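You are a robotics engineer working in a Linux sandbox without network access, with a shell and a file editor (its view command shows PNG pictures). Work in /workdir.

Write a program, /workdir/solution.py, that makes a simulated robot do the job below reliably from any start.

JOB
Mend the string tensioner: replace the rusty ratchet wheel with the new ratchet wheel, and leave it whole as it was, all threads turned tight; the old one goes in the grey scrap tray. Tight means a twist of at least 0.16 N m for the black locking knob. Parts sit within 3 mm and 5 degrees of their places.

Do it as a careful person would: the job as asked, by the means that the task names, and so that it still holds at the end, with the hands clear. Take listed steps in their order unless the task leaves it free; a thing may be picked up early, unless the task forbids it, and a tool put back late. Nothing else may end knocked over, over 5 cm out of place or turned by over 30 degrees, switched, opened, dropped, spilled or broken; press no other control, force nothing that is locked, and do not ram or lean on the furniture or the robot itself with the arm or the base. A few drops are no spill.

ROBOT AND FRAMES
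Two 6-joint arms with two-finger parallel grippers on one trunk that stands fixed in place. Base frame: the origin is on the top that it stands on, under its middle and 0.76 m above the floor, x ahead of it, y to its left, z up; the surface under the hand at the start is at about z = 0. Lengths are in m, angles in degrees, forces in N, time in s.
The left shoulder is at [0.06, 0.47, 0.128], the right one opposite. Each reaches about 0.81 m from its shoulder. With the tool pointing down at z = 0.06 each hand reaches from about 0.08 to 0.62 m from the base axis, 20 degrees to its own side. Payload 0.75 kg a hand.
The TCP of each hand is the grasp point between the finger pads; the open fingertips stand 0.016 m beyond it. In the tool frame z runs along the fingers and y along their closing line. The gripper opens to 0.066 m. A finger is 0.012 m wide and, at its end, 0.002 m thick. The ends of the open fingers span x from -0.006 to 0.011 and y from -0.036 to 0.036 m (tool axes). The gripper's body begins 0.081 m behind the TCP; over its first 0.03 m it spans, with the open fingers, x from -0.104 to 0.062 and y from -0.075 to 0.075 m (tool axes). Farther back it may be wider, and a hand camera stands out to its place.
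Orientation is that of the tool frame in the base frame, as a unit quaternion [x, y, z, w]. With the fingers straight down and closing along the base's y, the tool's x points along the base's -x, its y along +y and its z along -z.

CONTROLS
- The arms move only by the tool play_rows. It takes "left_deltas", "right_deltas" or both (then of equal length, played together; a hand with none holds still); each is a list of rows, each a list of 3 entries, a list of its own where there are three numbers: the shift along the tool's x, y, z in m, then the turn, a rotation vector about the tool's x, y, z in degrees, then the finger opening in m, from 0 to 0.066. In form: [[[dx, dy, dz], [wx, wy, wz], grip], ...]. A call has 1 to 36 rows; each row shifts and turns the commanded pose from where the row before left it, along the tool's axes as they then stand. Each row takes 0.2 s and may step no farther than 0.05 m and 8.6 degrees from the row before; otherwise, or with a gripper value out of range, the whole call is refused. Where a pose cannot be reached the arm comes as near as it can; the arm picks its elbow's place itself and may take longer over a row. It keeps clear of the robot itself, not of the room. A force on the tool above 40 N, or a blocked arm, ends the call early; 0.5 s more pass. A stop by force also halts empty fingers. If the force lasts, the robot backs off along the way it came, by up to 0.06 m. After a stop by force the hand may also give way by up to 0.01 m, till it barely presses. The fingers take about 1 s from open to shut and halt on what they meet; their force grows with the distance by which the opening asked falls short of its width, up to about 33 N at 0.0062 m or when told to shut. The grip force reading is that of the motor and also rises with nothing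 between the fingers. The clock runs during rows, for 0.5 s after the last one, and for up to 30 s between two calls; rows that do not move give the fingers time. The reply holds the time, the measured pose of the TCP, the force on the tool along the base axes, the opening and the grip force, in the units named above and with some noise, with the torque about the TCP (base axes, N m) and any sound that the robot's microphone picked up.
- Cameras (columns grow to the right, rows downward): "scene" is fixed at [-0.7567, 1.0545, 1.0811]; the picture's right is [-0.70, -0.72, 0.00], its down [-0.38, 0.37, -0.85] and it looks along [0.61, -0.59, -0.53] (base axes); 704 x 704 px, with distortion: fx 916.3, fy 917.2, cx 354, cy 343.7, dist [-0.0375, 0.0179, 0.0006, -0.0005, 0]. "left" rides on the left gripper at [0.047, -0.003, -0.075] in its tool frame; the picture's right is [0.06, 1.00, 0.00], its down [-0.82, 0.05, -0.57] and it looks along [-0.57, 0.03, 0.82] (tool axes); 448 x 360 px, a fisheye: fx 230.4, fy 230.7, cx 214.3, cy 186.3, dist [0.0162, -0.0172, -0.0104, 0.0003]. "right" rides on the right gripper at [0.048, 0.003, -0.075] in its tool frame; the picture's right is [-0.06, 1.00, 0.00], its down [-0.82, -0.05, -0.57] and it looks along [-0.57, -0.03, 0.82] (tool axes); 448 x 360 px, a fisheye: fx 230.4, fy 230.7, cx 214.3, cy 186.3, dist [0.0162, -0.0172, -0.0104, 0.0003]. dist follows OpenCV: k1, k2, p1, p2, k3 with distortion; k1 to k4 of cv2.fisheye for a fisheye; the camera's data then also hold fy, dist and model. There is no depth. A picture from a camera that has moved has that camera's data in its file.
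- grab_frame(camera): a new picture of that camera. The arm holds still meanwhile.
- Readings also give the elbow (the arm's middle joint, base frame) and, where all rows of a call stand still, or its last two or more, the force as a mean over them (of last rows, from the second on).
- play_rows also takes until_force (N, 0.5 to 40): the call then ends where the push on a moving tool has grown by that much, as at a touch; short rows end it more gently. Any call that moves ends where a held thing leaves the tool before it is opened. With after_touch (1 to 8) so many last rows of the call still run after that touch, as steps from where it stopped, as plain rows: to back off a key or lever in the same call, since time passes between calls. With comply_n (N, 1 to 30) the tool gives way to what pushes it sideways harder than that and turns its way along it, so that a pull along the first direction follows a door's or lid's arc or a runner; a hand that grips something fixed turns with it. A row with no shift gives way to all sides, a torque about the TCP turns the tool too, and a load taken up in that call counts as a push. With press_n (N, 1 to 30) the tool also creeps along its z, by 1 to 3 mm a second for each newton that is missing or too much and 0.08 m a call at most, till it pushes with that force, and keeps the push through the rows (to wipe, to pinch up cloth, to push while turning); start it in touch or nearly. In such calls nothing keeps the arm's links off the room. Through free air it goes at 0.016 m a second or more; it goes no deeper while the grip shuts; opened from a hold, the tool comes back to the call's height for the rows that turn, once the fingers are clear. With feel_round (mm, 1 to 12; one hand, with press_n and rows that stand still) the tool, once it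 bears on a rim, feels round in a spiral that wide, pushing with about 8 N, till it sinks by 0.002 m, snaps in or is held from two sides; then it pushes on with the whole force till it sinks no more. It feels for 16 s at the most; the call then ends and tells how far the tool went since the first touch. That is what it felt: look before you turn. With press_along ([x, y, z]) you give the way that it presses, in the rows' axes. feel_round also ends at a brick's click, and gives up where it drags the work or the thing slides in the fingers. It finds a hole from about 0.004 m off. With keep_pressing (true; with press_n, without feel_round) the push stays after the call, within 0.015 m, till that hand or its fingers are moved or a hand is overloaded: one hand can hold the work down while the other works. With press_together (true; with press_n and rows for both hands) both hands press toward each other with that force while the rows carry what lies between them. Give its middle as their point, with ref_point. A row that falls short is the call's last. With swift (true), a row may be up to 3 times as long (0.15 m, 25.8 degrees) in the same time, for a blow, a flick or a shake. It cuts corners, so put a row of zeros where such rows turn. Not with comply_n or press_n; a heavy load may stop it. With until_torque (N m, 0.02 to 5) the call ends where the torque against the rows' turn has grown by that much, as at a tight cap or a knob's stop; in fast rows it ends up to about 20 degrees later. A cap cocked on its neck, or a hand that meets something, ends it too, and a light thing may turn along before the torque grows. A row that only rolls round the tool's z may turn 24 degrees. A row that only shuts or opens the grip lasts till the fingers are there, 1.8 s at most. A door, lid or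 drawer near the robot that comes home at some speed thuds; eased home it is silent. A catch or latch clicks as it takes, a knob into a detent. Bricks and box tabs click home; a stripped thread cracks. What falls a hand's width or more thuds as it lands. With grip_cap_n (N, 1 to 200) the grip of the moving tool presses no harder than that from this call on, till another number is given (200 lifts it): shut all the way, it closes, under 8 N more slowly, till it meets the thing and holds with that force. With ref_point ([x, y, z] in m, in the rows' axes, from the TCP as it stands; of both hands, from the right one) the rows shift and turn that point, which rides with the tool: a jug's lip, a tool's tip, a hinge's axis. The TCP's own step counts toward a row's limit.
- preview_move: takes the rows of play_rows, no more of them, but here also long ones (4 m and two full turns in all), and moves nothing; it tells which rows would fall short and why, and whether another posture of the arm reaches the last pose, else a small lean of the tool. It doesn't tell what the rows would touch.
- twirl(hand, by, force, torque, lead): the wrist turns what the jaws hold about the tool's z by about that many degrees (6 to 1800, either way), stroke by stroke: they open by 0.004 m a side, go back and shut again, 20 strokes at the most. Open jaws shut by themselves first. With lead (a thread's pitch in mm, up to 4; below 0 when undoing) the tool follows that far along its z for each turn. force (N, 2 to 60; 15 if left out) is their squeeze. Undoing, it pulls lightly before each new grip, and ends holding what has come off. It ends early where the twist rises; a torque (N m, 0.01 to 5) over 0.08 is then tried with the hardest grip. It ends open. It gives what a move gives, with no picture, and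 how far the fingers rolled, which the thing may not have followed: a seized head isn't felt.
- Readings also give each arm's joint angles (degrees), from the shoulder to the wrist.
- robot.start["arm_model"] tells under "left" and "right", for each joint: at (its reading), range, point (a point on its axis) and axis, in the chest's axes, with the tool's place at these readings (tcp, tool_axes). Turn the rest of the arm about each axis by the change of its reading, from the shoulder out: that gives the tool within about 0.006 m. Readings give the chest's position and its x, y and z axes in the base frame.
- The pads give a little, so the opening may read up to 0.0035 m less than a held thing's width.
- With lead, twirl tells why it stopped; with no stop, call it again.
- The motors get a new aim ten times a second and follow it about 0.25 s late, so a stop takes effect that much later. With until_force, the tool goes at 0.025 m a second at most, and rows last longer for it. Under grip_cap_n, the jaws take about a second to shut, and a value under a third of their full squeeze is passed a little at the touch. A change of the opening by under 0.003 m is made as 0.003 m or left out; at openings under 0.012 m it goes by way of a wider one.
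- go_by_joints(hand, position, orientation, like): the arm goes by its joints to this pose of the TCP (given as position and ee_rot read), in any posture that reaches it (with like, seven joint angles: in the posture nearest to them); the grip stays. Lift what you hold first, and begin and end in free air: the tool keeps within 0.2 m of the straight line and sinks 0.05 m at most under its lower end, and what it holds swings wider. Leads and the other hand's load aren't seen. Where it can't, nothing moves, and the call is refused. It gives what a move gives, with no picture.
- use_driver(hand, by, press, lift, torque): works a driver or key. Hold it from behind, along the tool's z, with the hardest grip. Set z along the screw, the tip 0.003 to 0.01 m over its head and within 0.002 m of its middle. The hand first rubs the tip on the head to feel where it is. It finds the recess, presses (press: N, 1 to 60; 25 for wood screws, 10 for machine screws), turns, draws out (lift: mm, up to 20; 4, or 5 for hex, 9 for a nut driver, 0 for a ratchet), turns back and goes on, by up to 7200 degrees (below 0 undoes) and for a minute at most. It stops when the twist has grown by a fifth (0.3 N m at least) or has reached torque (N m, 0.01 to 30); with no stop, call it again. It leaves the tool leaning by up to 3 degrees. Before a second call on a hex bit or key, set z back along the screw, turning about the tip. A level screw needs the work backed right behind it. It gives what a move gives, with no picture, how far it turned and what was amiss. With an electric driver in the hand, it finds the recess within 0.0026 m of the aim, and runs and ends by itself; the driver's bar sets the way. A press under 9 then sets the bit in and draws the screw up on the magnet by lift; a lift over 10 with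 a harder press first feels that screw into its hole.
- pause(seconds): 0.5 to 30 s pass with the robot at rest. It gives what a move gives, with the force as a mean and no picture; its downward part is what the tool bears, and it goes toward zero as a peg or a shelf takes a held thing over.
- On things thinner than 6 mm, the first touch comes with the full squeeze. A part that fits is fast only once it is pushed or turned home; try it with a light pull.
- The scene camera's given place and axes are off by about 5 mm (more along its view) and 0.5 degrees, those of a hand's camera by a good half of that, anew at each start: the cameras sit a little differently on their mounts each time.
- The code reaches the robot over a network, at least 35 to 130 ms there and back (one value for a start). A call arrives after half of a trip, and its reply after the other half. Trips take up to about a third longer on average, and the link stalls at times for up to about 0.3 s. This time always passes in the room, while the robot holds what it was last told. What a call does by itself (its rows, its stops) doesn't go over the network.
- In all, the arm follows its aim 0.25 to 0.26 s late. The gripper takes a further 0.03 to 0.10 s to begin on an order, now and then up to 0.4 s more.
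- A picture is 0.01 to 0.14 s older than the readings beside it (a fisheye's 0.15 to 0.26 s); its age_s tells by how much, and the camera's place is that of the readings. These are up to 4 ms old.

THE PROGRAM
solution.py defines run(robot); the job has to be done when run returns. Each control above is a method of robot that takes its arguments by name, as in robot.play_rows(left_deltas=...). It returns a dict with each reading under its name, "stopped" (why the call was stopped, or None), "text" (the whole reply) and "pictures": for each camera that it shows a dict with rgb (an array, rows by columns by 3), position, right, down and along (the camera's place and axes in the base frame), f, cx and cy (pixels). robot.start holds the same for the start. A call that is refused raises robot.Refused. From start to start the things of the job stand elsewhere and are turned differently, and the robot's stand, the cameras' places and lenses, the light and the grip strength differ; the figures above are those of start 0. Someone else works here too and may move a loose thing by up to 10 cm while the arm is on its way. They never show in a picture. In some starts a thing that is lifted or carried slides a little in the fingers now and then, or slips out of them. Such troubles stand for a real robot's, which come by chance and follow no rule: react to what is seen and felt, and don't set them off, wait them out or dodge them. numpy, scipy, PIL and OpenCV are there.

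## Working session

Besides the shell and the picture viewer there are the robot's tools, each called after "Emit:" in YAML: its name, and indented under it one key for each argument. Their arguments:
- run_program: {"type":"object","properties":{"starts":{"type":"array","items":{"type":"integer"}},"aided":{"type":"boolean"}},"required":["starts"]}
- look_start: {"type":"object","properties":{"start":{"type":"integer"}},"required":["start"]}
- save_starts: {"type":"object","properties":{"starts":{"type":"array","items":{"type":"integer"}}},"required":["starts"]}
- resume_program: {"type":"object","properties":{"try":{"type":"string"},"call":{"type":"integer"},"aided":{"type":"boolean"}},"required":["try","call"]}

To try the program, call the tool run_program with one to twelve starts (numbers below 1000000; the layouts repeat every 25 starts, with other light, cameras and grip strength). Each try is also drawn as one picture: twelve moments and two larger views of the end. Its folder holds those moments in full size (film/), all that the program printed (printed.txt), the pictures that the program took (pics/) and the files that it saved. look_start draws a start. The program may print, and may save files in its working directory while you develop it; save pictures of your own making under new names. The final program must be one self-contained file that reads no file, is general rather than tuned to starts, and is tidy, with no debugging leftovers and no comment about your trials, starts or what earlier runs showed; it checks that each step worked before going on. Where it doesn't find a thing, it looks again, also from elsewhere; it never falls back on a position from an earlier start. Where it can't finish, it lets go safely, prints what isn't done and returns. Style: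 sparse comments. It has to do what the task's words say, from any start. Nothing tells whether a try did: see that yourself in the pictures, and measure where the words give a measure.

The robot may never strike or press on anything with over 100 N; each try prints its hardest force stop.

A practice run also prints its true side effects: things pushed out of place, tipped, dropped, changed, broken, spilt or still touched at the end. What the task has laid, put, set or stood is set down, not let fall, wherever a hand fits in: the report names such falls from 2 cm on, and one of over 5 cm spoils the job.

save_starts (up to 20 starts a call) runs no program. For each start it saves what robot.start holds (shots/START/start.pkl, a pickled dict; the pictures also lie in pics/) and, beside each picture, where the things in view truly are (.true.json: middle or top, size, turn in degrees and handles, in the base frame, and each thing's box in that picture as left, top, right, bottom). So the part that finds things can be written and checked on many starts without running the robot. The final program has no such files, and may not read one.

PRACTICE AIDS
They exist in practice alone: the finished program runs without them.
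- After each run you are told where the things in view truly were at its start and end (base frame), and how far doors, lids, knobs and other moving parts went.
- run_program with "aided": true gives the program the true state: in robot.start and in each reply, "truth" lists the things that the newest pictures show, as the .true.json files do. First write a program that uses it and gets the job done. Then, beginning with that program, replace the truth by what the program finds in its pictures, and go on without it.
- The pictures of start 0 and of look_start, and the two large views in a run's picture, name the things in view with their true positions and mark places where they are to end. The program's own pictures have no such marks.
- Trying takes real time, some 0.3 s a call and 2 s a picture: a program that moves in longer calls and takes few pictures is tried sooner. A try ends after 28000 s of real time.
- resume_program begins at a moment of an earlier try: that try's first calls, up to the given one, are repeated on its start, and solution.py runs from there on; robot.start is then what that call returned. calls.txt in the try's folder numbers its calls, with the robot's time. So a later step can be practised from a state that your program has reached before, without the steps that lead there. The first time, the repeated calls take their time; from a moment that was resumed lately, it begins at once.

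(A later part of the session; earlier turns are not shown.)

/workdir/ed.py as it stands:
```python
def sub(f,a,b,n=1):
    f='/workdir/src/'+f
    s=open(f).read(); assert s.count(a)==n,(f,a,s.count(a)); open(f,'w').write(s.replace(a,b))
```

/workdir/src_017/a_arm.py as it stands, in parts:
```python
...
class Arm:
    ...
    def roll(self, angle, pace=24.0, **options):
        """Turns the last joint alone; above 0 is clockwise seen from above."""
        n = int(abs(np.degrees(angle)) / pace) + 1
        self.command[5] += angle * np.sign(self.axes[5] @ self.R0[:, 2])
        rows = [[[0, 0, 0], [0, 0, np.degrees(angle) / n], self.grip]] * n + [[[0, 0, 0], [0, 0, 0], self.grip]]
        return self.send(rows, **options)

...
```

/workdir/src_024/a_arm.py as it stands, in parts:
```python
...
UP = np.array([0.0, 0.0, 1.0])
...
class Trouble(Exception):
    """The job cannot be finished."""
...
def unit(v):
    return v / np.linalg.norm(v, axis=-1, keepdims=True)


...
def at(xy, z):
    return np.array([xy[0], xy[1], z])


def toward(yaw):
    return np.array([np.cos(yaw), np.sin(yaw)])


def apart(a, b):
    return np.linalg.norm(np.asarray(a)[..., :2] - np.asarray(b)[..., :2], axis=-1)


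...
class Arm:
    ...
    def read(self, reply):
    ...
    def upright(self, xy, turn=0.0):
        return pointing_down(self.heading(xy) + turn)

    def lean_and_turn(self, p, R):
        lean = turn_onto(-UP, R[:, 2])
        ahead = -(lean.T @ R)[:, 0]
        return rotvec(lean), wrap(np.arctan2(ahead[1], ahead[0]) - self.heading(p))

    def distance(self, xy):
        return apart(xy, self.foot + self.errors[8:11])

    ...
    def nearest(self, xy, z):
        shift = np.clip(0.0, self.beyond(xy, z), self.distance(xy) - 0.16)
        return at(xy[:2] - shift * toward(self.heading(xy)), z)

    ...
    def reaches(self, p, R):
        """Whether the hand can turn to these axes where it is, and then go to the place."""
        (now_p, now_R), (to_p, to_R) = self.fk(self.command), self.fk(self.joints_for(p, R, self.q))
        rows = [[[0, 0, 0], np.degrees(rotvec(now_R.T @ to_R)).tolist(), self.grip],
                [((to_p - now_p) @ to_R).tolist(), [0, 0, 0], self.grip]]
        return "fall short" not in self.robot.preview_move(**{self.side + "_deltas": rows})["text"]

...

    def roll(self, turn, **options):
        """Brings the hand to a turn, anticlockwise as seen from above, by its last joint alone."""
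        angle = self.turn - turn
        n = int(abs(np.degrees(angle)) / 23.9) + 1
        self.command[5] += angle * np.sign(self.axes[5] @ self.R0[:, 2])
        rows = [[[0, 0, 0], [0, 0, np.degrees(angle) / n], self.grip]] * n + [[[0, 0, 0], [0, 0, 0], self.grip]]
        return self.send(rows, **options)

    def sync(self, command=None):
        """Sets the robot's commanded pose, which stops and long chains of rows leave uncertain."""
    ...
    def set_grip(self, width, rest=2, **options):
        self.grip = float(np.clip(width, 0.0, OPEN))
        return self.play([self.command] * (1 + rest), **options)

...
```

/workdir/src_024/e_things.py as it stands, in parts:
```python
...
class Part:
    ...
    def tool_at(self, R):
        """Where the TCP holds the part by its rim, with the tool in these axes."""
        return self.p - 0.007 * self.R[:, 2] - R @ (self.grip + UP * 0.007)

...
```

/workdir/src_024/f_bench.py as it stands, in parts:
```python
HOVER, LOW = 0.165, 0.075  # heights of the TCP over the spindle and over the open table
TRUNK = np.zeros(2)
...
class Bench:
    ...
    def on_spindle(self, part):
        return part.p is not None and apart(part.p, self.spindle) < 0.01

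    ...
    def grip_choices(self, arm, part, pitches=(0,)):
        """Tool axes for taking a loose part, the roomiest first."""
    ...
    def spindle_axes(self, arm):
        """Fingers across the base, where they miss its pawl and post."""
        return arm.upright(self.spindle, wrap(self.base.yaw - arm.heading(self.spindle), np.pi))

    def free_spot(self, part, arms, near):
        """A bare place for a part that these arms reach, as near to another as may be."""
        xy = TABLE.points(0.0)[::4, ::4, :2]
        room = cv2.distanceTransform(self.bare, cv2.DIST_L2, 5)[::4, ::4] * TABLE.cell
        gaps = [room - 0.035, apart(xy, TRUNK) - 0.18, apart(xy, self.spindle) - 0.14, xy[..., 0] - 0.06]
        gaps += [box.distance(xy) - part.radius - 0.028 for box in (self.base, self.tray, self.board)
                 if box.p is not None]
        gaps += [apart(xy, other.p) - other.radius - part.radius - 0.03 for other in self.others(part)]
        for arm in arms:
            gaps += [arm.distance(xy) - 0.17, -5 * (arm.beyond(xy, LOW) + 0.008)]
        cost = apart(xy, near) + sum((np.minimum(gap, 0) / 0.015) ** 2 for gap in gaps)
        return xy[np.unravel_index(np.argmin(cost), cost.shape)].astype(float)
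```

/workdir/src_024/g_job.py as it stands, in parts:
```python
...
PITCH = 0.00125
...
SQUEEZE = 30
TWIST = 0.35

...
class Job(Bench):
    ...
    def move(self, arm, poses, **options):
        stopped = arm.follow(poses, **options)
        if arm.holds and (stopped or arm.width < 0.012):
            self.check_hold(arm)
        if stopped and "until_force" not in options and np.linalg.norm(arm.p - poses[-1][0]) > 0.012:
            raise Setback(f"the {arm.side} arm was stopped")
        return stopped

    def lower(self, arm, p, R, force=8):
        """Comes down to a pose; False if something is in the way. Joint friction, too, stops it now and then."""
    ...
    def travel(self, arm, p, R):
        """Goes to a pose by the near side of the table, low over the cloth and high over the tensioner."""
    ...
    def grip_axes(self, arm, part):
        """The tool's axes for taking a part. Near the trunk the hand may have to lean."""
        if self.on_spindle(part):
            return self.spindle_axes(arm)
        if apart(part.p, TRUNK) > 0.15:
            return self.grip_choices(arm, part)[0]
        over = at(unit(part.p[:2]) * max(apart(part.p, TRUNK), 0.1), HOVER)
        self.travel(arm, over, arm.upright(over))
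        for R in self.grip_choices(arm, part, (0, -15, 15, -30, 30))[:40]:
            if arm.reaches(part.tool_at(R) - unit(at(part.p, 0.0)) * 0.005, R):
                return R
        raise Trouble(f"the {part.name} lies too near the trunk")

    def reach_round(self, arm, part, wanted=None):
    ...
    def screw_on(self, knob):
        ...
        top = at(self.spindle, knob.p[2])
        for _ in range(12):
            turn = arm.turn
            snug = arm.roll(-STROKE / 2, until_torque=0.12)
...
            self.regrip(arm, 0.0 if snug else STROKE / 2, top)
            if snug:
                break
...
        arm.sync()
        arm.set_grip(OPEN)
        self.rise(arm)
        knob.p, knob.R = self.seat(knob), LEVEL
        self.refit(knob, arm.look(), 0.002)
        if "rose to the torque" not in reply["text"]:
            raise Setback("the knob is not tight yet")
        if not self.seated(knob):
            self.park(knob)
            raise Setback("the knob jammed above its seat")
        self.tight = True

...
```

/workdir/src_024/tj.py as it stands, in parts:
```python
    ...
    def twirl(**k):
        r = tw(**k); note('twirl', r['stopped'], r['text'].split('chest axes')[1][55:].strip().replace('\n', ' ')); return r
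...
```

```bash
cd /workdir && python3 - <<'E'
from ed import sub
sub('a_arm.py','self.distance(xy) - 0.16)','self.distance(xy) - 0.18)')
sub('f_bench.py','arm.distance(xy) - 0.17,','arm.distance(xy) - 0.22,')
sub('a_arm.py','''    def roll(self, turn, **options):''','''    def roll(self, turn, pace=23.9, **options):''')
sub('a_arm.py','/ 23.9) + 1','/ pace) + 1')
sub('g_job.py','''        """The tool's axes for taking a part. Near the trunk the hand may have to lean."""
        if self.on_spindle(part):
            return self.spindle_axes(arm)
        if apart(part.p, TRUNK) > 0.15:
            return self.grip_choices(arm, part)[0]
        over = at(unit(part.p[:2]) * max(apart(part.p, TRUNK), 0.1), HOVER)
        self.travel(arm, over, arm.upright(over))
        for R in self.grip_choices(arm, part, (0, -15, 15, -30, 30))[:40]:
            if arm.reaches(part.tool_at(R) - unit(at(part.p, 0.0)) * 0.005, R):
                return R
        raise Trouble(f"the {part.name} lies too near the trunk")
''','''        """The tool's axes for taking a part. Near the robot's body the hand may have to lean."""
        if self.on_spindle(part):
            return self.spindle_axes(arm)
        if apart(part.p, TRUNK) > 0.15 and arm.distance(part.p) > 0.2:
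            return self.grip_choices(arm, part)[0]
        body = min(TRUNK, arm.foot[:2], key=lambda xy: apart(xy, part.p))
        margin = 0.005 * at(unit(body - part.p[:2]), 0.0)
        over = arm.nearest(unit(part.p[:2]) * max(apart(part.p, TRUNK), 0.1), HOVER)
        self.travel(arm, over, arm.upright(over))
        for R in self.grip_choices(arm, part, (0, -15, 15, -30, 30))[:120]:
            if arm.reaches(part.tool_at(R) + margin, R):
                return R
        raise Trouble(f"the {part.name} lies too near the robot")
''')
sub('g_job.py','''        reply = arm.read(self.robot.twirl(hand=arm.side, by=120, force=30, torque=TWIST, lead=PITCH * 1000))
        arm.sync()
''','''        arm.set_grip(0.0, grip_cap_n=200)
        stopped = arm.roll(arm.turn - np.radians(100), pace=3, until_torque=TWIST) or ""
''')
sub('g_job.py','if "rose to the torque" not in reply["text"]:','if "torque" not in stopped:')
sub('g_job.py','TWIST = 0.35','TWIST = 0.3')
E
cat > src/t9.py <<'E'

def test(robot):
    job = Job(robot); arm = job.left
    for a in job.arms: a.sync()
    job.spindle = np.array([0.22, -0.05]); job.base.p = at(job.spindle, .019); job.tray.p = np.array([.3, -.33, .03])
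    part = job.spacers[0]
    for d, ang in ((0.19, -20), (0.16, -20), (0.13, -20), (0.11, -20), (0.16, -80), (0.12, -90)):
        part.p = at(arm.foot[:2] + d * toward(np.radians(ang)), 0.022); n = robot.n
        try:
            R = job.grip_axes(arm, part); m = robot.n - n
            job.travel(arm, part.tool_at(R) - 0.05 * R[:, 2], R); e1 = arm.p - part.tool_at(R) + 0.05 * R[:, 2]
            job.move(arm, [(part.tool_at(R) - 0.035 * R[:, 2], R)], step=0.012)
            ok = job.lower(arm, part.tool_at(R), R)
            print(d, ang, 'calls', m, 'lean,turn', [np.round(np.degrees(x)) for x in arm.lean_and_turn(part.p, R)], e1 * 1000, ok, (arm.p - part.tool_at(R)) * 1000)
            job.move(arm, [(arm.p + 0.025 * UP, arm.R)], step=0.012)
            p = np.array([.2, .3, .07]); job.travel(arm, p, arm.upright(p))
        except Trouble as e: print(d, ang, robot.n - n, e)
        print('   oor', sum('out of reach' in r['text'] for _, _, r in robot.log[n:] if 'text' in r))
E
./mk.sh t9
```

```text
(no output)
```

Emit:
run_program:
  starts: [14]
  aided: true

```text
start 14: the program ran to its end; ended at 93 s after 253 calls; force stops 0; side effects: none; picture: runs/025_start14/film.png
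truly, at the start (base frame, m): tensioner base middle [0.233, 0.03, 0.061], turned -97.0 degrees; new ratchet wheel middle [0.292, 0.231, 0.015], turned 58.0 degrees; brass drum half middle [0.233, 0.03, 0.052], turned -97.0 degrees; blue drum half middle [0.233, 0.03, 0.066], turned -97.0 degrees; white nylon collar middle [0.233, 0.03, 0.081], turned -97.0 degrees; red hand wheel middle [0.233, 0.03, 0.098], turned -97.0 degrees; black locking knob middle [0.233, 0.03, 0.12], turned -97.0 degrees; rusty ratchet wheel middle [0.233, 0.03, 0.038], turned -97.0 degrees; winder scrap top [0.292, -0.267, 0.004], turned -68.0 degrees; grey scrap tray middle [0.292, -0.267, 0.016], turned -68.0 degrees; tensioner leaflet middle [0.524, -0.069, 0.133], turned -90.0 degrees; spare part board middle [0.231, 0.243, 0.01], turned -55.0 degrees
truly, at the end (base frame, m): tensioner base middle [0.233, 0.03, 0.061], turned -97.0 degrees; new ratchet wheel middle [0.292, 0.231, 0.015], turned 58.0 degrees; brass drum half middle [0.233, 0.03, 0.052], turned -97.0 degrees; blue drum half middle [0.233, 0.03, 0.066], turned -97.0 degrees; white nylon collar middle [0.233, 0.03, 0.081], turned -97.0 degrees; red hand wheel middle [0.233, 0.03, 0.098], turned -97.0 degrees; black locking knob middle [0.233, 0.03, 0.12], turned -97.0 degrees; rusty ratchet wheel middle [0.233, 0.03, 0.038], turned -97.0 degrees; winder scrap top [0.292, -0.267, 0.004], turned -68.0 degrees; spare part board middle [0.231, 0.243, 0.01], turned -55.0 degrees; grey scrap tray middle [0.292, -0.267, 0.016], turned -68.0 degrees; tensioner leaflet middle [0.524, -0.069, 0.133], turned -90.0 degrees; string hook middle [0.403, 0.603, 0.006], turned 96.0 degrees; stringing awl middle [0.396, 0.667, 0.006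], turned 70.0 degrees
0.19 -20 calls 3 lean,turn [array([0., 0., 0.]), np.float64(0.0)] [ 1.1  -0.58  1.35] True [ 1.75 -1.23  0.57]
   oor 0
0.16 -20 calls 3 lean,turn [array([0., 0., 0.]), np.float64(0.0)] [1.57 0.34 0.44] True [ 1.48 -1.78  0.77]
   oor 0
0.13 -20 calls 45 lean,turn [array([ 5., 14.,  0.]), np.float64(0.0)] [ 2.44 -0.62  0.55] True [ 1.97 -1.17  1.22]
   oor 0
0.11 -20 122 the brass drum half lies too near the robot
   oor 0
0.16 -80 calls 3 lean,turn [array([0., 0., 0.]), np.float64(0.0)] [-0.65 -0.7   0.04] True [ 1.71 -2.59  0.6 ]
   oor 0
0.12 -90 calls 40 lean,turn [array([15.,  0.,  0.]), np.float64(0.0)] [ 0.2  -3.02  1.28] True [-0.25 -3.17  1.45]
   oor 0
```

```bash
cd /workdir && ls && cat mk.sh && cat src/tj.py && wc -l src/*.py
```

```text
an1.py
an10.py
an11.py
an12.py
an13.py
an14.py
an15.py
an16.py
an17.py
an18.py
an19.py
an2.py
an20.py
an21.py
an22.py
an23.py
an24.py
an25.py
an26.py
an27.py
an28.py
an29.py
an3.py
an30.py
an31.py
an32.py
an33.py
an34.py
an35.py
an36.py
an37.py
an38.py
an39.py
an4.py
an40.py
an41.py
an5.py
an6.py
an7.py
an8.py
an9.py
brief.sh
calls.py
core.py
ed.py
kin.py
mk.sh
off.py
pics
replay.py
runs
sheet.py
shots
solution.py
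src
src_017
src_024
start0
v
vis0.py
#!/bin/bash
cd /workdir; cat src/[a-h]_*.py $(for t in "$@"; do echo src/$t.py; done) src/z_dev.py > solution.py; cat src/[a-h]_*.py > core.py; python3 -c "import solution"

NOTES = []
RESUME = None
NULL = False
def test(robot):
    if RESUME: S = pickle.load(open(RESUME, 'rb')); robot.start = S['start']
    job = Job(robot); robot.job = job
    def note(*a):
        line = '%3d %5.0f ' % (robot.n, robot.t) + ' '.join(str(x) for x in a); NOTES.append(line)
        open('notes.txt', 'a').write(line + '\n')
    def mm(v): return '[' + ' '.join('%.1f' % (x * 1000) for x in v) + ']'
    def deg(v): return '[' + ' '.join('%.1f' % np.degrees(x) for x in v) + ']'
    def tr(part):
        x = robot.truth.get(part.name)
        return '' if not x else 'T%s t%s' % (mm(x['centre']), x['tilt'])
    last = {}
    fit = Part.fit
    def spy_fit(s, *a, **k):
        r = fit(s, *a, **k); last['q'] = max(r[2], last.get('q', 0) if last.get('n') == robot.n else 0); last['n'] = robot.n; return r
    Part.fit = spy_fit
    def after(cls, name, say):
        f = getattr(cls, name)
        def g(*a, **k):
            try: r = f(*a, **k)
            except Trouble as e:
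                if last.get('e') is not e: note('!!', name, str(e), 'q %.2f' % last.get('q', 0))
                last['e'] = e; raise
            t = say(r, *a)
            if t: note(name, t)
            return r
        setattr(cls, name, g)
    after(Job, 'survey', lambda r, j, arm, *a: '%s %s %s yaw %.1f base %s q %.2f %s' % (arm.side, arm.fit, mm(r[1]), np.degrees(r[2]), mm(j.base.p), last['q'], deg(arm.errors[:5])))
    after(Job, 'find_things', lambda r, j: 'tray %s new %s %s board %s' % (mm(j.tray.p), mm(j.new.p), tr(j.new), j.board.p is not None and mm(j.board.p)))
    after(Job, 'refit', lambda r, j, part, *a: '%s %s tilt %s moved %.1f q %.2f %s' % (part.name[:9], mm(part.p), deg(part.R[:2, 2]), r * 1000, last['q'], tr(part)))
    after(Job, 'in_hand', lambda r, j, arm: '%s %s held %s tilt %s w %.1f F %s q %.2f %s' % (arm.holds.name[:9], mm(arm.holds.p), mm(arm.holds.held_p - arm.holds.grip), deg(arm.holds.held_R[:2, 2]), arm.width * 1000, np.round(arm.force), last['q'], tr(arm.holds)))
    after(Job, 'lower', lambda r, j, arm, p, R: '%s off %s F %s' % (r, mm(arm.p - p), np.round(arm.force)))
    after(Arm, 'aim', lambda r, arm, p, R: 'off %s' % mm(arm.p - p))
    after(Arm, 'send', lambda r, arm, *a: r and '%s %s F %s' % (r[8:18] + r[32:60], mm(arm.p), np.round(arm.force)))
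    after(Arm, 'roll', lambda r, arm, a: a * (-1 if job.new.p is not None and job.on_spindle(job.new) else 1) > 0 and '%s F %s Tz %s q6 %.0f' % (mm(arm.p), np.round(arm.force), arm.reply[arm.side + '_ft_torque'][2], np.degrees(arm.q[5])))
    def dump(k):
        pickle.dump(dict(k=k, errors={a.side: a.errors for a in job.arms}, trim={a.side: a.trim for a in job.arms}, start=robot.start, spindle=job.spindle, bare=job.bare,
            active=job.active and job.active.side, things=[(x.p, x.R) for x in job.parts + (job.base, job.tray, job.board)]), open('state_%03d.pkl' % robot.n, 'wb'))
    def stepped(r, j, step, part):
        k = j.steps().index((step, part)) + 1; dump(k)
        if k == 6 and NULL: j.confirm(copy.copy(j.new), j.seat(j.new), LEVEL)
        return '===== %d %s %s' % (k, part.name, tr(part))
    after(Job, 'persist', stepped)
    srch = Job.search
    def limited(j, part):
        last['s'] = last.get('s', 0) + 1
        if last['s'] > 5: raise Trouble('dev limit')
        return srch(j, part)
    Job.search = limited
    after(Job, 'find_things', lambda r, j: dump(0))
    after(Job, 'search', lambda r, j, part: '%s %s %s' % (part.name, mm(part.p), tr(part)))
    after(Job, 'confirm', lambda r, j, part, p, R: '%s %s %s q %.2f %s' % (part.name[:9], mm(p), r, last['q'], tr(part)))
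    after(Job, 'locate', lambda r, j, box, *a: '%s %s %s' % (box.name, mm(box.p), tr(box)))
    after(Job, 'reach_round', lambda r, j, arm, part, *a: '%s %s pitch %.0f' % (arm.side, mm(part.held_p - part.grip), np.degrees(part.held_R[0, 2])))
    after(Arm, 'sync', lambda r, arm, *a: '')
    after(Job, 'recover', lambda r, j: 'ok')
    after(Job, 'check_hold', lambda r, j, arm: '')
    after(Job, 'move', lambda r, j, *a: '')
    for nm in ('enter', 'mount', 'screw_on', 'unscrew', 'check_base', 'grip_axes', 'bring'): after(Job, nm, lambda *a: '')
    tw = robot.twirl
    def twirl(**k):
        r = tw(**k); note('twirl', r['stopped'], r['text'].split('chest axes')[1][55:].strip().replace('\n', ' ')); return r
    robot.twirl = twirl
    try:
        if RESUME:
            robot.n = int(RESUME[-7:-4]); now = robot.pause(seconds=0.5)
            for a in job.arms: a.errors, a.trim = S['errors'][a.side], S['trim'][a.side]; a.read(now); a.sync()
            job.spindle, job.bare, job.active = S['spindle'], S['bare'], S['active'] and getattr(job, S['active'])
            for x, (p, R) in zip(job.parts + (job.base, job.tray, job.board), S['things']): x.p, x.R = p, R
            if 'experiment' in globals(): return experiment(job, robot, note, mm, tr)
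            for step, part in job.steps()[S['k']:]: job.persist(step, part)
            job.retire(job.active)
        else: job.run()
        print('done')
    finally:
        robot.grab_frame(camera='scene')
        pickle.dump({n: x for n, x in robot.truth.items()}, open('truth.pkl', 'wb'))
  263 src/a_arm.py
  108 src/b_view.py
  136 src/c_edges.py
   92 src/d_calibrate.py
  143 src/e_things.py
  104 src/f_bench.py
  574 src/g_job.py
   28 src/t1.py
   22 src/t2.py
   41 src/t3.py
   32 src/t4.py
   49 src/t5.py
   17 src/t6.py
   26 src/t7.py
   20 src/t8.py
   18 src/t9.py
   81 src/tj.py
   13 src/x1.py
   28 src/z_dev.py
 1795 total
```

```bash
cd /workdir && cat src/g_job.py
```

```text
SURVEY = ((0.27, 0.33, 0.25, 0), (0.12, 0.24, 0.22, 0), (0.2, 0.27, 0.17, -45), (0.3, 0.2, 0.2, 45),
          (0.19, 0.12, 0.25, 0), (0.24, 0.08, 0.2, -45), (0.22, 0.03, 0.21, 40))
PITCH = 0.00125
STROKE = np.radians(330)
CLIMB = PITCH * STROKE / (2 * np.pi)
KNOB_SEATED, KNOB_FREE = 0.133, 0.141  # heights of its top
SQUEEZE = 30
TWIST = 0.3


class Lost(Setback):
    """A thing is not where it was thought to be."""

    def __init__(self, thing):
        super().__init__(f"the {thing.name} is not where it should be")
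        thing.lost = True


class Job(Bench):
    def __init__(self, robot):
        super().__init__()
        self.robot = robot
        self.arms = self.left, self.right = Arm(robot, "left"), Arm(robot, "right")
        self.rusty, self.new, *self.spacers, self.knob = self.parts
        self.active = None
        self.tight = False

    # Moving

    def move(self, arm, poses, **options):
        stopped = arm.follow(poses, **options)
        if arm.holds and (stopped or arm.width < 0.012):
            self.check_hold(arm)
        if stopped and "until_force" not in options and np.linalg.norm(arm.p - poses[-1][0]) > 0.012:
            raise Setback(f"the {arm.side} arm was stopped")
        return stopped

    def lower(self, arm, p, R, force=8):
        """Comes down to a pose; False if something is in the way. Joint friction, too, stops it now and then."""
        stalls = 0
        for more in [0, 3, 5] + [7] * 9:
            z = arm.p[2]
            if not self.move(arm, [(p, R)], step=0.005, until_force=force + more) or arm.p[2] < p[2] + 0.005:
                return True
            stalls = stalls + 1 if arm.p[2] > z - 0.003 else 0
            if stalls > 1 and more > 3:
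                break
        return False

    def rise(self, arm):
        if arm.p[2] < self.safe_height(arm.p) - 0.005:
            self.move(arm, [(at(arm.p, self.safe_height(arm.p)), arm.R)], step=0.012)

    def travel(self, arm, p, R):
        """Goes to a pose by the near side of the table, low over the cloth and high over the tensioner."""
        if self.active not in (None, arm):
            self.retire(self.active)
        self.active = arm
        corners = [arm.p[:2], p[:2]]
        inner, outer = sorted(corners, key=lambda xy: abs(xy[1]))
        if outer[0] > inner[0] + 0.04 and apart(inner, outer) > 0.15:
            corners.insert(1, np.array([inner[0] + 0.03, outer[1]]))
        marks = np.r_[0.0, np.cumsum(apart(corners[1:], corners[:-1]))]
        ends = arm.lean_and_turn(arm.p, arm.R), arm.lean_and_turn(p, R)
        near = marks[-1] < 0.02 and abs(ends[0][1] - ends[1][1]) < 0.3
        poses = []
        for k in np.linspace(0.0, 1.0, int(max(marks[-1] / 0.025, abs(ends[0][1] - ends[1][1]) / 0.5)) + 2):
            way = k * marks[-1]
            xy = np.array([np.interp(way, marks, axis) for axis in np.transpose(corners)])
            xy = unit(xy) * max(apart(xy, TRUNK), min(0.14, *apart(corners[::len(corners) - 1], TRUNK)))
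            lean, turn = ((1 - k) * a + k * b for a, b in zip(*ends))
            z = max(0.0 if near else self.safe_height(xy), arm.p[2] - way, p[2] - (marks[-1] - way))
            poses.append((arm.nearest(xy, z), rot(lean) @ arm.upright(xy, turn)))
        self.move(arm, poses + [(p, R)], rest=0)
        arm.sync(arm.command)

    def retire(self, arm):
        home = np.array([0.2, 0.36 * np.sign(arm.foot[1]), 0.2])
        if self.spindle is None:
            self.move(arm, [(arm.nearest(arm.p, 0.2), arm.R), (home, arm.upright(home))], step=0.045)
        else:
            self.travel(arm, home, arm.upright(home))
        self.active = None

    def nearest_arm(self, *places):
        return min(self.arms, key=lambda arm: max(map(arm.distance, places)) - 0.03 * (arm is self.right))

    def worker(self, *places):
        """An arm that reaches all these places, if there is one."""
        arm = self.nearest_arm(*places)
        margin = 0.012 * (arm is self.left)
        return arm if all(arm.beyond(p, self.safe_height(p)) < -margin for p in places) else None

    # Finding things

    def survey(self, arm, around, span):
        """Calibrates an arm and finds the tensioner as that arm sees it."""
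        side, views = np.sign(arm.foot[1]), []

        def look_from(p, turn):
            self.move(arm, [(p, arm.upright(p, np.radians(side * turn)))], step=0.045, rest=3)
            views.append(arm.look())

        def knob_over(p, views):
            return self.knob.fit(views, at(p, KNOB_SEATED), LEVEL, [0.004, 0.004, 0.001, 0, 0, 0])

        def knob_score(p):
            return np.mean(sorted(knob_over(p, [view])[2] for view in views)[-2:])

        for shift in (0.0, -0.03, -0.015):
            for x, y, z, turn in SURVEY:
                look_from(np.array([x + shift, side * (y + shift), z]), turn)
            if not calibrate(arm, views):
                continue
            p, R, score = max(self.base.seek(views, around, span), key=lambda fit: fit[2] + knob_score(fit[0]))
            if score + knob_score(p) < 0.88:
                continue
            for turn in (50, -50) if arm.beyond(p, 0.175) < 0.03 else (10, -10):
                look_from(arm.nearest(p, 0.175), turn)
            calibrate(arm, views)
            top, _, score = knob_over(p, views[-2:])
            if score > 0.35:
                self.base.p, self.base.R, _ = self.base.fit(views[-3:], p, R)
                self.retire(arm)
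                return views, top, self.base.yaw
        raise Trouble("the tensioner was not found")

    def find_things(self):
        left_views, seen, seen_yaw = self.survey(self.left, np.array([0.22, -0.03]), 0.25)
        right_views, top, yaw = self.survey(self.right, seen, 0.12)
        self.left.shift_frame(seen, top, wrap(yaw - seen_yaw, np.pi))
        for view in left_views:
            view.place(self.left.errors)
        self.spindle = top[:2]
        self.bare = bare_cloth(left_views) | bare_cloth(right_views)
        for part in [self.rusty, self.knob] + self.spacers:
            part.p = self.seat(part)
        self.tray.p, self.tray.R, score = self.tray.seek(right_views, np.array([0.25, -0.33]), 0.22)[0]
        if score < 0.55:
            self.locate(self.tray, self.right)
        self.new.p, self.new.R, score = max(
            [(at((0.22, 0.22), 0.02), LEVEL, 0.0)] + [fit for view in left_views[:5] for fit in self.new.seek(view)
                                                     if not self.claimed(self.new, fit[0])], key=lambda fit: fit[2])
        p, R, borne = self.board.seek(left_views, self.new.p, 0.1)[0]
        if borne > 0.45:
            self.board.p, self.board.R = p, R
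        if score < 0.42:
            self.search(self.new)

    def look_round(self, arm, place, z=0.18):
        views, p = [], arm.nearest(place, z)
        for turn in np.radians([-110, 0, 110]):
            self.travel(arm, p, arm.upright(p, turn))
            views.append(arm.look())
        return views

    def locate(self, box, arm):
        """Finds the tray or the base anew."""
        place = box.p
        for z in (0.2, 0.24):
            p, R, score = box.seek(self.look_round(arm, place, z), box.p, 0.15)[0]
            if score > 0.5:
                box.p, box.R, box.lost = p, R, False
                return
            place = p
        raise Trouble(f"the {box.name} was not found")

    def check_base(self, view):
        _, R, score = self.base.fit([view], self.base.p, self.base.R)
        if score < 0.4:
            raise Lost(self.base)
        self.base.R = R

    def follow_base(self):
        """Finds the tensioner anew, and its spindle by the uppermost part."""
        stack = [part for part in self.parts if self.on_spindle(part) and not part.lost]
        self.locate(self.base, self.nearest_arm(self.spindle))
        self.shift_spindle(self.base.p[:2] - self.spindle)
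        if stack and self.confirm(stack[-1], stack[-1].p, LEVEL):
            self.shift_spindle(stack[-1].p[:2] - self.spindle)

    def refit(self, part, view, spread):
        """Takes a part's pose from a close view; gives how far it lay from where it was thought to be."""
        threaded = self.on_spindle(part)
        level = [spread, spread, spread / 2, 0, 0, 0]
        if threaded:
            p, R, score = part.fit([self.past_spindle(view, part)], part.p, part.R, level)
        else:
            p, R, score = part.fit([view], part.p, part.R, level[:3] + [0.1, 0.1, 0])
        if score < 0.33:
            if threaded:
                self.check_base(view)
            raise Lost(part)
        if not threaded and R[2, 2] > np.cos(np.radians(7)):
            p, R, _ = part.fit([view], p, LEVEL, level, reach=4)
        moved = np.linalg.norm(p - part.p)
        if threaded and part is not self.knob:
            # The base stands loose and may creep.
            self.shift_spindle((p[:2] - self.spindle) * (0.7 if apart(p, self.spindle) > 0.0025 else 0.15))
        part.p, part.R = p, R
        return moved

    def confirm(self, part, p, R):
        """Looks at a place from two sides for a part standing there."""
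        arm, views = self.nearest_arm(p), []
        over = arm.nearest(p, max(self.safe_height(p), p[2] + 0.06))
        for turn in np.radians([-40, 40]):
            self.travel(arm, over, arm.upright(over, turn))
            views.append(arm.look())
        tilt = 0.12 * (apart(p, self.spindle) > 0.01)
        if not tilt:
            views = [self.past_spindle(view, part) for view in views]
        p, R, score = max((part.fit(views, start, R, [0.004] * 3 + [tilt, tilt, 0], reach=10)
                           for start in (p, at(p, part.height))), key=lambda fit: fit[2])
        found = score > (0.42 if tilt else 0.36) and p[2] > part.height - 0.004
        if found:
            part.p, part.R, part.lost = p, R, False
        return found

    def search(self, part):
        """Looks for a part: on the spindle, round where it was, and then all over the table."""
        last, tried = part.p, []
        if apart(last, self.spindle) < 0.08 and self.confirm(part, self.seat(part), LEVEL):
            return
        for place in [last] + [last[:2] + 0.12 * toward(a) for a in np.radians([180, -60, 60])] + [
                (x, y) for y in (-0.15, -0.3, 0.15, 0.3) for x in (0.12, 0.28)]:
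            place = np.array([np.clip(place[0], 0.12, max(0.28, last[0])), place[1]])
            views = self.look_round(self.nearest_arm(place), place)
            guesses = sorted((fit for view in views for fit in part.seek(view)), key=lambda fit: -fit[2])
            for p, R, score in guesses:
                if score > 0.44 and not self.claimed(part, p) and all(apart(p, other) > 0.01 for other in tried):
                    if self.confirm(part, p, R):
                        return
                    tried.append(p)
        raise Trouble(f"the {part.name} was not found")

    def review(self):
        """Makes sure of all parts that lie loose."""
        for part in self.parts:
            if not self.on_spindle(part) and not self.confirm(part, part.p, part.R):
                self.search(part)

    # Holding things

    def check_hold(self, arm):
        if arm.width > 0.012:
            arm.play([arm.command] * 4)
        if arm.width < 0.012:
            part, arm.holds = arm.holds, None
            part.p = arm.p.copy()
            raise Lost(part)

    def in_hand(self, arm):
        """Sees how the held part lies in the fingers."""
        part, view, best = arm.holds, arm.look(), 0.3
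        for shift, tilt in [((0, 0), 0.0), ((0, 0.004), 0.0), ((0, 0.008), 0.0), ((0, -0.004), 0.0),
                            ((0.004, 0), 0.0), ((-0.004, 0), 0.0), ((0, 0), 0.2), ((0, 0), -0.2)]:
            p = view.tool_p + view.tool_R @ (part.held_p + [shift[0], 0, shift[1]])
            R = view.tool_R @ rot([0, tilt, 0]) @ part.held_R
            p, R, score = part.fit([view], p, R, [0.003, 0.001, 0.002, 0.01, 0.1, 0])
            if score > best + 0.03:
                best, part.p, part.R = score, p, R
        if best == 0.3 or arm.width < 0.012:
            self.check_hold(arm)
            part.p, part.R = view.tool_p + view.tool_R @ part.held_p, view.tool_R @ part.held_R
        part.held_p, part.held_R = (part.p - view.tool_p) @ view.tool_R, view.tool_R.T @ part.R
        return view.without(part.hull(part.p, part.R, 0.002))

    def check_level(self, part):
        if part.held_R[2, 2] > -np.cos(np.radians(14)):
            raise Setback(f"the {part.name} is held askew")

    def holding_pose(self, arm, bottom, R):
        """The tool's pose, near R, with which the part it holds stands level on a point."""
        part = arm.holds
        if (R @ part.held_R)[2, 2] < np.cos(np.radians(3)):
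            R = turn_onto(R @ part.held_R[:, 2], UP) @ R
        return bottom - R @ (part.held_p - part.height * part.held_R[:, 2]), R

    def grip_axes(self, arm, part):
        """The tool's axes for taking a part. Near the robot's body the hand may have to lean."""
        if self.on_spindle(part):
            return self.spindle_axes(arm)
        if apart(part.p, TRUNK) > 0.15 and arm.distance(part.p) > 0.2:
            return self.grip_choices(arm, part)[0]
        body = min(TRUNK, arm.foot[:2], key=lambda xy: apart(xy, part.p))
        margin = 0.005 * at(unit(body - part.p[:2]), 0.0)
        over = arm.nearest(unit(part.p[:2]) * max(apart(part.p, TRUNK), 0.1), HOVER)
        self.travel(arm, over, arm.upright(over))
        for R in self.grip_choices(arm, part, (0, -15, 15, -30, 30))[:120]:
            if arm.reaches(part.tool_at(R) + margin, R):
                return R
        raise Trouble(f"the {part.name} lies too near the robot")

    def reach_round(self, arm, part, wanted=None):
        """Brings the open fingers round a part."""
        threaded, lead = self.on_spindle(part), np.zeros(3)
        for _ in range(4):
            R = self.grip_axes(arm, part) if wanted is None else wanted
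            self.travel(arm, at(self.spindle, HOVER) if threaded else part.tool_at(R) - 0.05 * R[:, 2], R)
            before = part.R[:, 2]
            if self.refit(part, arm.look(), 0.004) < 0.005 and before @ part.R[:, 2] > 0.995:
                break
        if threaded and np.linalg.norm(part.p - self.seat(part)) < 0.003:
            part.p = self.seat(part)
        for within in (0.0025, 0.003, 0.003, 0.004, 0.004):
            p = part.tool_at(R) + lead
            self.move(arm, [(p - (0.015 if threaded else 0.035) * R[:, 2], R)], step=0.012)
            if threaded:
                self.move(arm, [(p, R)], step=0.005)
            elif not self.lower(arm, p, R):
                self.rise(arm)
                self.review()
                break
            view = arm.look()
            self.refit(part, view, 0.002)
            if np.abs((view.tool_p - part.tool_at(view.tool_R)) @ view.tool_R).max() < within:
                x, _, z = part.R[:, 2] @ view.tool_R
                part.held_p, part.held_R = (part.p - view.tool_p) @ view.tool_R, rot([0, np.arctan(x / z), 0]) @ DOWN
                return
            lead = np.clip(0.3 * lead + 0.7 * (p - arm.p), -0.006, 0.006)
        raise Setback(f"the fingers did not come round the {part.name}")

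    def let_go(self, arm):
        part, arm.holds = arm.holds, None
        part.p, part.R = arm.p + arm.R @ part.held_p, LEVEL
        if self.on_spindle(part):
            part.p = self.seat(part)
        arm.set_grip(OPEN)
        self.move(arm, [(arm.p - 0.035 * arm.R[:, 2], arm.R)], step=0.015)
        self.refit(part, arm.look(), 0.002)

    def take(self, arm, part):
        self.reach_round(arm, part)
        threaded = self.on_spindle(part)
        arm.set_grip(0.0, grip_cap_n=SQUEEZE)
        arm.holds = part
        self.check_hold(arm)
        self.move(arm, [(at(arm.p, HOVER) if threaded else arm.p + 0.025 * part.R[:, 2], arm.R)], step=0.012)

    def set_down(self, arm, spot, R):
        """Lowers the held part from over a spot and lets it go; not if something is in the way."""
        self.move(arm, [(arm.p - UP * 0.008, arm.R)], step=0.004)
        if not self.lower(arm, *self.holding_pose(arm, spot - UP * 0.001, R)):
            self.move(arm, [self.holding_pose(arm, spot + UP * 0.04, R)])
            return False
        self.let_go(arm)
        return True

    def lay_aside(self, arm, arms, near):
        part = arm.holds
        for attempt in range(4):
            spot = at(self.free_spot(part, arms, near), 0.0)
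            part.p, part.R = spot + UP * part.height, LEVEL
            R = self.grip_choices(arm, part)[0]
            self.travel(arm, *self.holding_pose(arm, spot + UP * 0.04, R))
            self.in_hand(arm)
            if self.set_down(arm, spot, R):
                return self.review() if attempt else None
            self.bare[apart(TABLE.points(0.0), spot) < 0.05] = 0
        raise Trouble(f"there is no room for the {part.name}")

    # The steps of the job

    def free_hand(self):
        arm = self.active
        if arm:
            if not arm.holds:
                arm.set_grip(OPEN)
            self.rise(arm)
            if arm.holds:
                self.lay_aside(arm, [self.nearest_arm(self.spindle), arm], arm.p)

    def recover(self):
        self.free_hand()
        if self.base.lost:
            self.follow_base()
        for part in self.parts:
            if part.lost:
                self.search(part)

    def persist(self, step, part):
        setback = None
        for _ in range(8):
            try:
                if setback:
                    print(f"Trying again: {setback}.")
                    self.recover()
                return step(part)
            except Setback as error:
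                setback = error
        raise Trouble(str(setback))

    def bring(self, part, goal):
        """Takes a part with an arm that reaches the goal; the other arm hands it over if need be."""
        if not self.worker(part.p, goal):
            arm = self.nearest_arm(part.p)
            self.take(arm, part)
            self.lay_aside(arm, self.arms, (0.18, 0.0))
        arm = self.worker(part.p, goal)
        if not arm:
            raise Setback(f"the {part.name} is out of reach")
        self.take(arm, part)
        self.check_level(part)
        return arm

    def park(self, part):
        if self.base.distance(part.p) > part.radius + 0.005:
            return
        arm = self.nearest_arm(part.p)
        if part is self.knob and self.on_spindle(part):
            self.unscrew(arm)
        else:
            self.take(arm, part)
        self.lay_aside(arm, [arm], (0.12, 0.22 * np.sign(arm.foot[1])))

    def scrapped(self):
        return not self.rusty.lost and self.tray.distance(self.rusty.p, -0.02) == 0 and self.rusty.p[2] < 0.025

    def scrap(self, part):
        if self.scrapped():
            return
        tray = self.tray
        arm = self.bring(part, tray.p)
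        for _ in range(4):
            R = arm.upright(tray.p, wrap(tray.yaw + np.pi / 2 - arm.heading(tray.p), np.pi))
            self.travel(arm, *self.holding_pose(arm, at(tray.p, 0.06), R))
            p, turned, score = tray.fit([self.in_hand(arm)], tray.p, tray.R, reach=8)
            if score > 0.5:
                tray.p, tray.R = p, turned
                if self.set_down(arm, at(tray.p, 0.004), R):
                    return
            self.locate(tray, arm)
        raise Trouble("the rusty wheel does not go into the tray")

    def enter(self, arm, depth):
        """Feels the held part onto the spindle's tip."""
        part, R = arm.holds, self.spindle_axes(arm)
        self.travel(arm, *self.holding_pose(arm, at(self.spindle, SPINDLE_TIP + 0.02), R))
        for offset in [np.zeros(2)] * 3 + [0.0012 * toward(a) for a in np.radians([0, 180, 90, 270])]:
            self.check_base(self.in_hand(arm))
            self.check_level(part)
            p, tool = self.holding_pose(arm, at(self.spindle + offset, SPINDLE_TIP + 0.004), R)
            arm.aim(p, tool)
            for _ in range(2):
                self.move(arm, [(at(arm.p, p[2] - depth - 0.008), tool)], step=0.002, until_force=8)
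                self.in_hand(arm)
                bottom = part.p - part.height * part.R[:, 2]
                if bottom[2] < SPINDLE_TIP - depth + 0.003 and apart(bottom, self.spindle) < 0.004:
                    return
                if bottom[2] > SPINDLE_TIP:
                    break
            self.move(arm, [(at(arm.p, p[2] + 0.012), arm.R)], step=0.008)
        self.base.lost = True
        raise Setback(f"the {part.name} did not go onto the spindle")

    def seated(self, part):
        return not part.lost and self.on_spindle(part) and abs(part.p[2] - self.seat(part)[2]) < 0.0045

    def mount(self, part):
        if self.seated(part):
            return
        arm = self.bring(part, self.spindle)
        self.enter(arm, 0.012)
        p, R = self.holding_pose(arm, at(self.spindle, part.seat - 0.002), self.spindle_axes(arm))
        if not self.lower(arm, p, R, force=10) and arm.p[2] > p[2] + 0.015:
            raise Setback(f"the {part.name} jams on the spindle")
        self.let_go(arm)
        if not self.seated(part):
            raise Setback(f"the {part.name} is not down on its seat")

    def regrip(self, arm, turn, top):
        arm.set_grip(0.046, rest=0)
        arm.roll(turn)
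        p = top + UP * self.knob.grip[2]
        if abs(arm.p[2] - p[2]) > 0.0018 or arm.R[2, 2] > -np.cos(np.radians(2)):
            self.move(arm, [(p, turn_onto(arm.R[:, 2], -UP) @ arm.R)], step=0.002)
        arm.set_grip(0.0, rest=1, grip_cap_n=SQUEEZE)

    def unscrew(self, arm):
        knob = self.knob
        self.reach_round(arm, knob, arm.upright(self.spindle, -STROKE / 2))
        arm.set_grip(0.0, grip_cap_n=SQUEEZE)
        self.tight = False
        top = at(self.spindle, knob.p[2])
        for _ in range(14):
            arm.roll(STROKE / 2)
            top[2] = min(top[2] + CLIMB, KNOB_FREE)
            if top[2] > KNOB_FREE - CLIMB / 2:
                command, knob.held_p = arm.command.copy(), (top - arm.p) @ arm.R
                self.move(arm, [(arm.p + UP * 0.004, arm.R)], step=0.002)
                if arm.force[2] > -11 and not self.move(arm, [(at(arm.p, HOVER), arm.R)], step=0.003, until_force=9):
                    arm.holds = knob
                    return self.check_hold(arm)
                arm.play([command] * 2)
            self.regrip(arm, -STROKE / 2, top)
        raise Setback("the knob did not come off")

    def screw_on(self, knob):
        if self.tight:
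            return
        if self.on_spindle(knob):
            arm = self.nearest_arm(self.spindle)
            self.reach_round(arm, knob, arm.upright(self.spindle, STROKE / 2))
            arm.set_grip(0.0, grip_cap_n=SQUEEZE)
        else:
            arm = self.bring(knob, self.spindle)
            self.enter(arm, 0.006)
            arm.holds = None
        top = at(self.spindle, knob.p[2])
        for _ in range(12):
            turn = arm.turn
            snug = arm.roll(-STROKE / 2, until_torque=0.12)
            top[2] = max(top[2] - CLIMB * (turn - arm.turn) / STROKE, KNOB_SEATED)
            self.regrip(arm, 0.0 if snug else STROKE / 2, top)
            if snug:
                break
        arm.set_grip(0.0, grip_cap_n=200)
        stopped = arm.roll(arm.turn - np.radians(100), pace=3, until_torque=TWIST) or ""
        arm.set_grip(OPEN)
        self.rise(arm)
        knob.p, knob.R = self.seat(knob), LEVEL
        self.refit(knob, arm.look(), 0.002)
        if "torque" not in stopped:
            raise Setback("the knob is not tight yet")
        if not self.seated(knob):
            self.park(knob)
            raise Setback("the knob jammed above its seat")
        self.tight = True

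    def check_scrap(self, part):
        if not self.confirm(part, part.p, part.R):
            self.locate(self.tray, self.active)
            raise Lost(part)
        self.scrap(part)

    def steps(self):
        return ([(self.park, part) for part in [self.knob] + self.spacers[::-1]] + [(self.scrap, self.rusty)]
                + [(self.mount, part) for part in [self.new] + self.spacers]
                + [(self.screw_on, self.knob), (self.check_scrap, self.rusty)])

    def run(self):
        for arm in self.arms:
            arm.sync()
        self.find_things()
        for step, part in self.steps():
            self.persist(step, part)
        self.retire(self.active)

    def undone(self):
        if self.spindle is None:
            return ["the tensioner is untouched"]
        faults = [] if self.scrapped() else ["the rusty wheel is not in the tray"]
        faults += [f"the {part.name} is not in its place" for part in [self.new] + self.spacers if not self.seated(part)]
        return faults + ([] if self.tight else ["the knob is not tightened"])

    def give_up(self):
        for _ in range(2):
            with contextlib.suppress(Trouble, self.robot.Refused):
                self.free_hand()
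                if self.active:
                    self.retire(self.active)


def run(robot):
    job = Job(robot)
    try:
        job.run()
        print("The tensioner is mended.")
    except (Trouble, robot.Refused) as trouble:
        job.give_up()
        print(f"Stopped, as {trouble}. Not done: {'; '.join(job.undone()) or 'the last check'}.")
```

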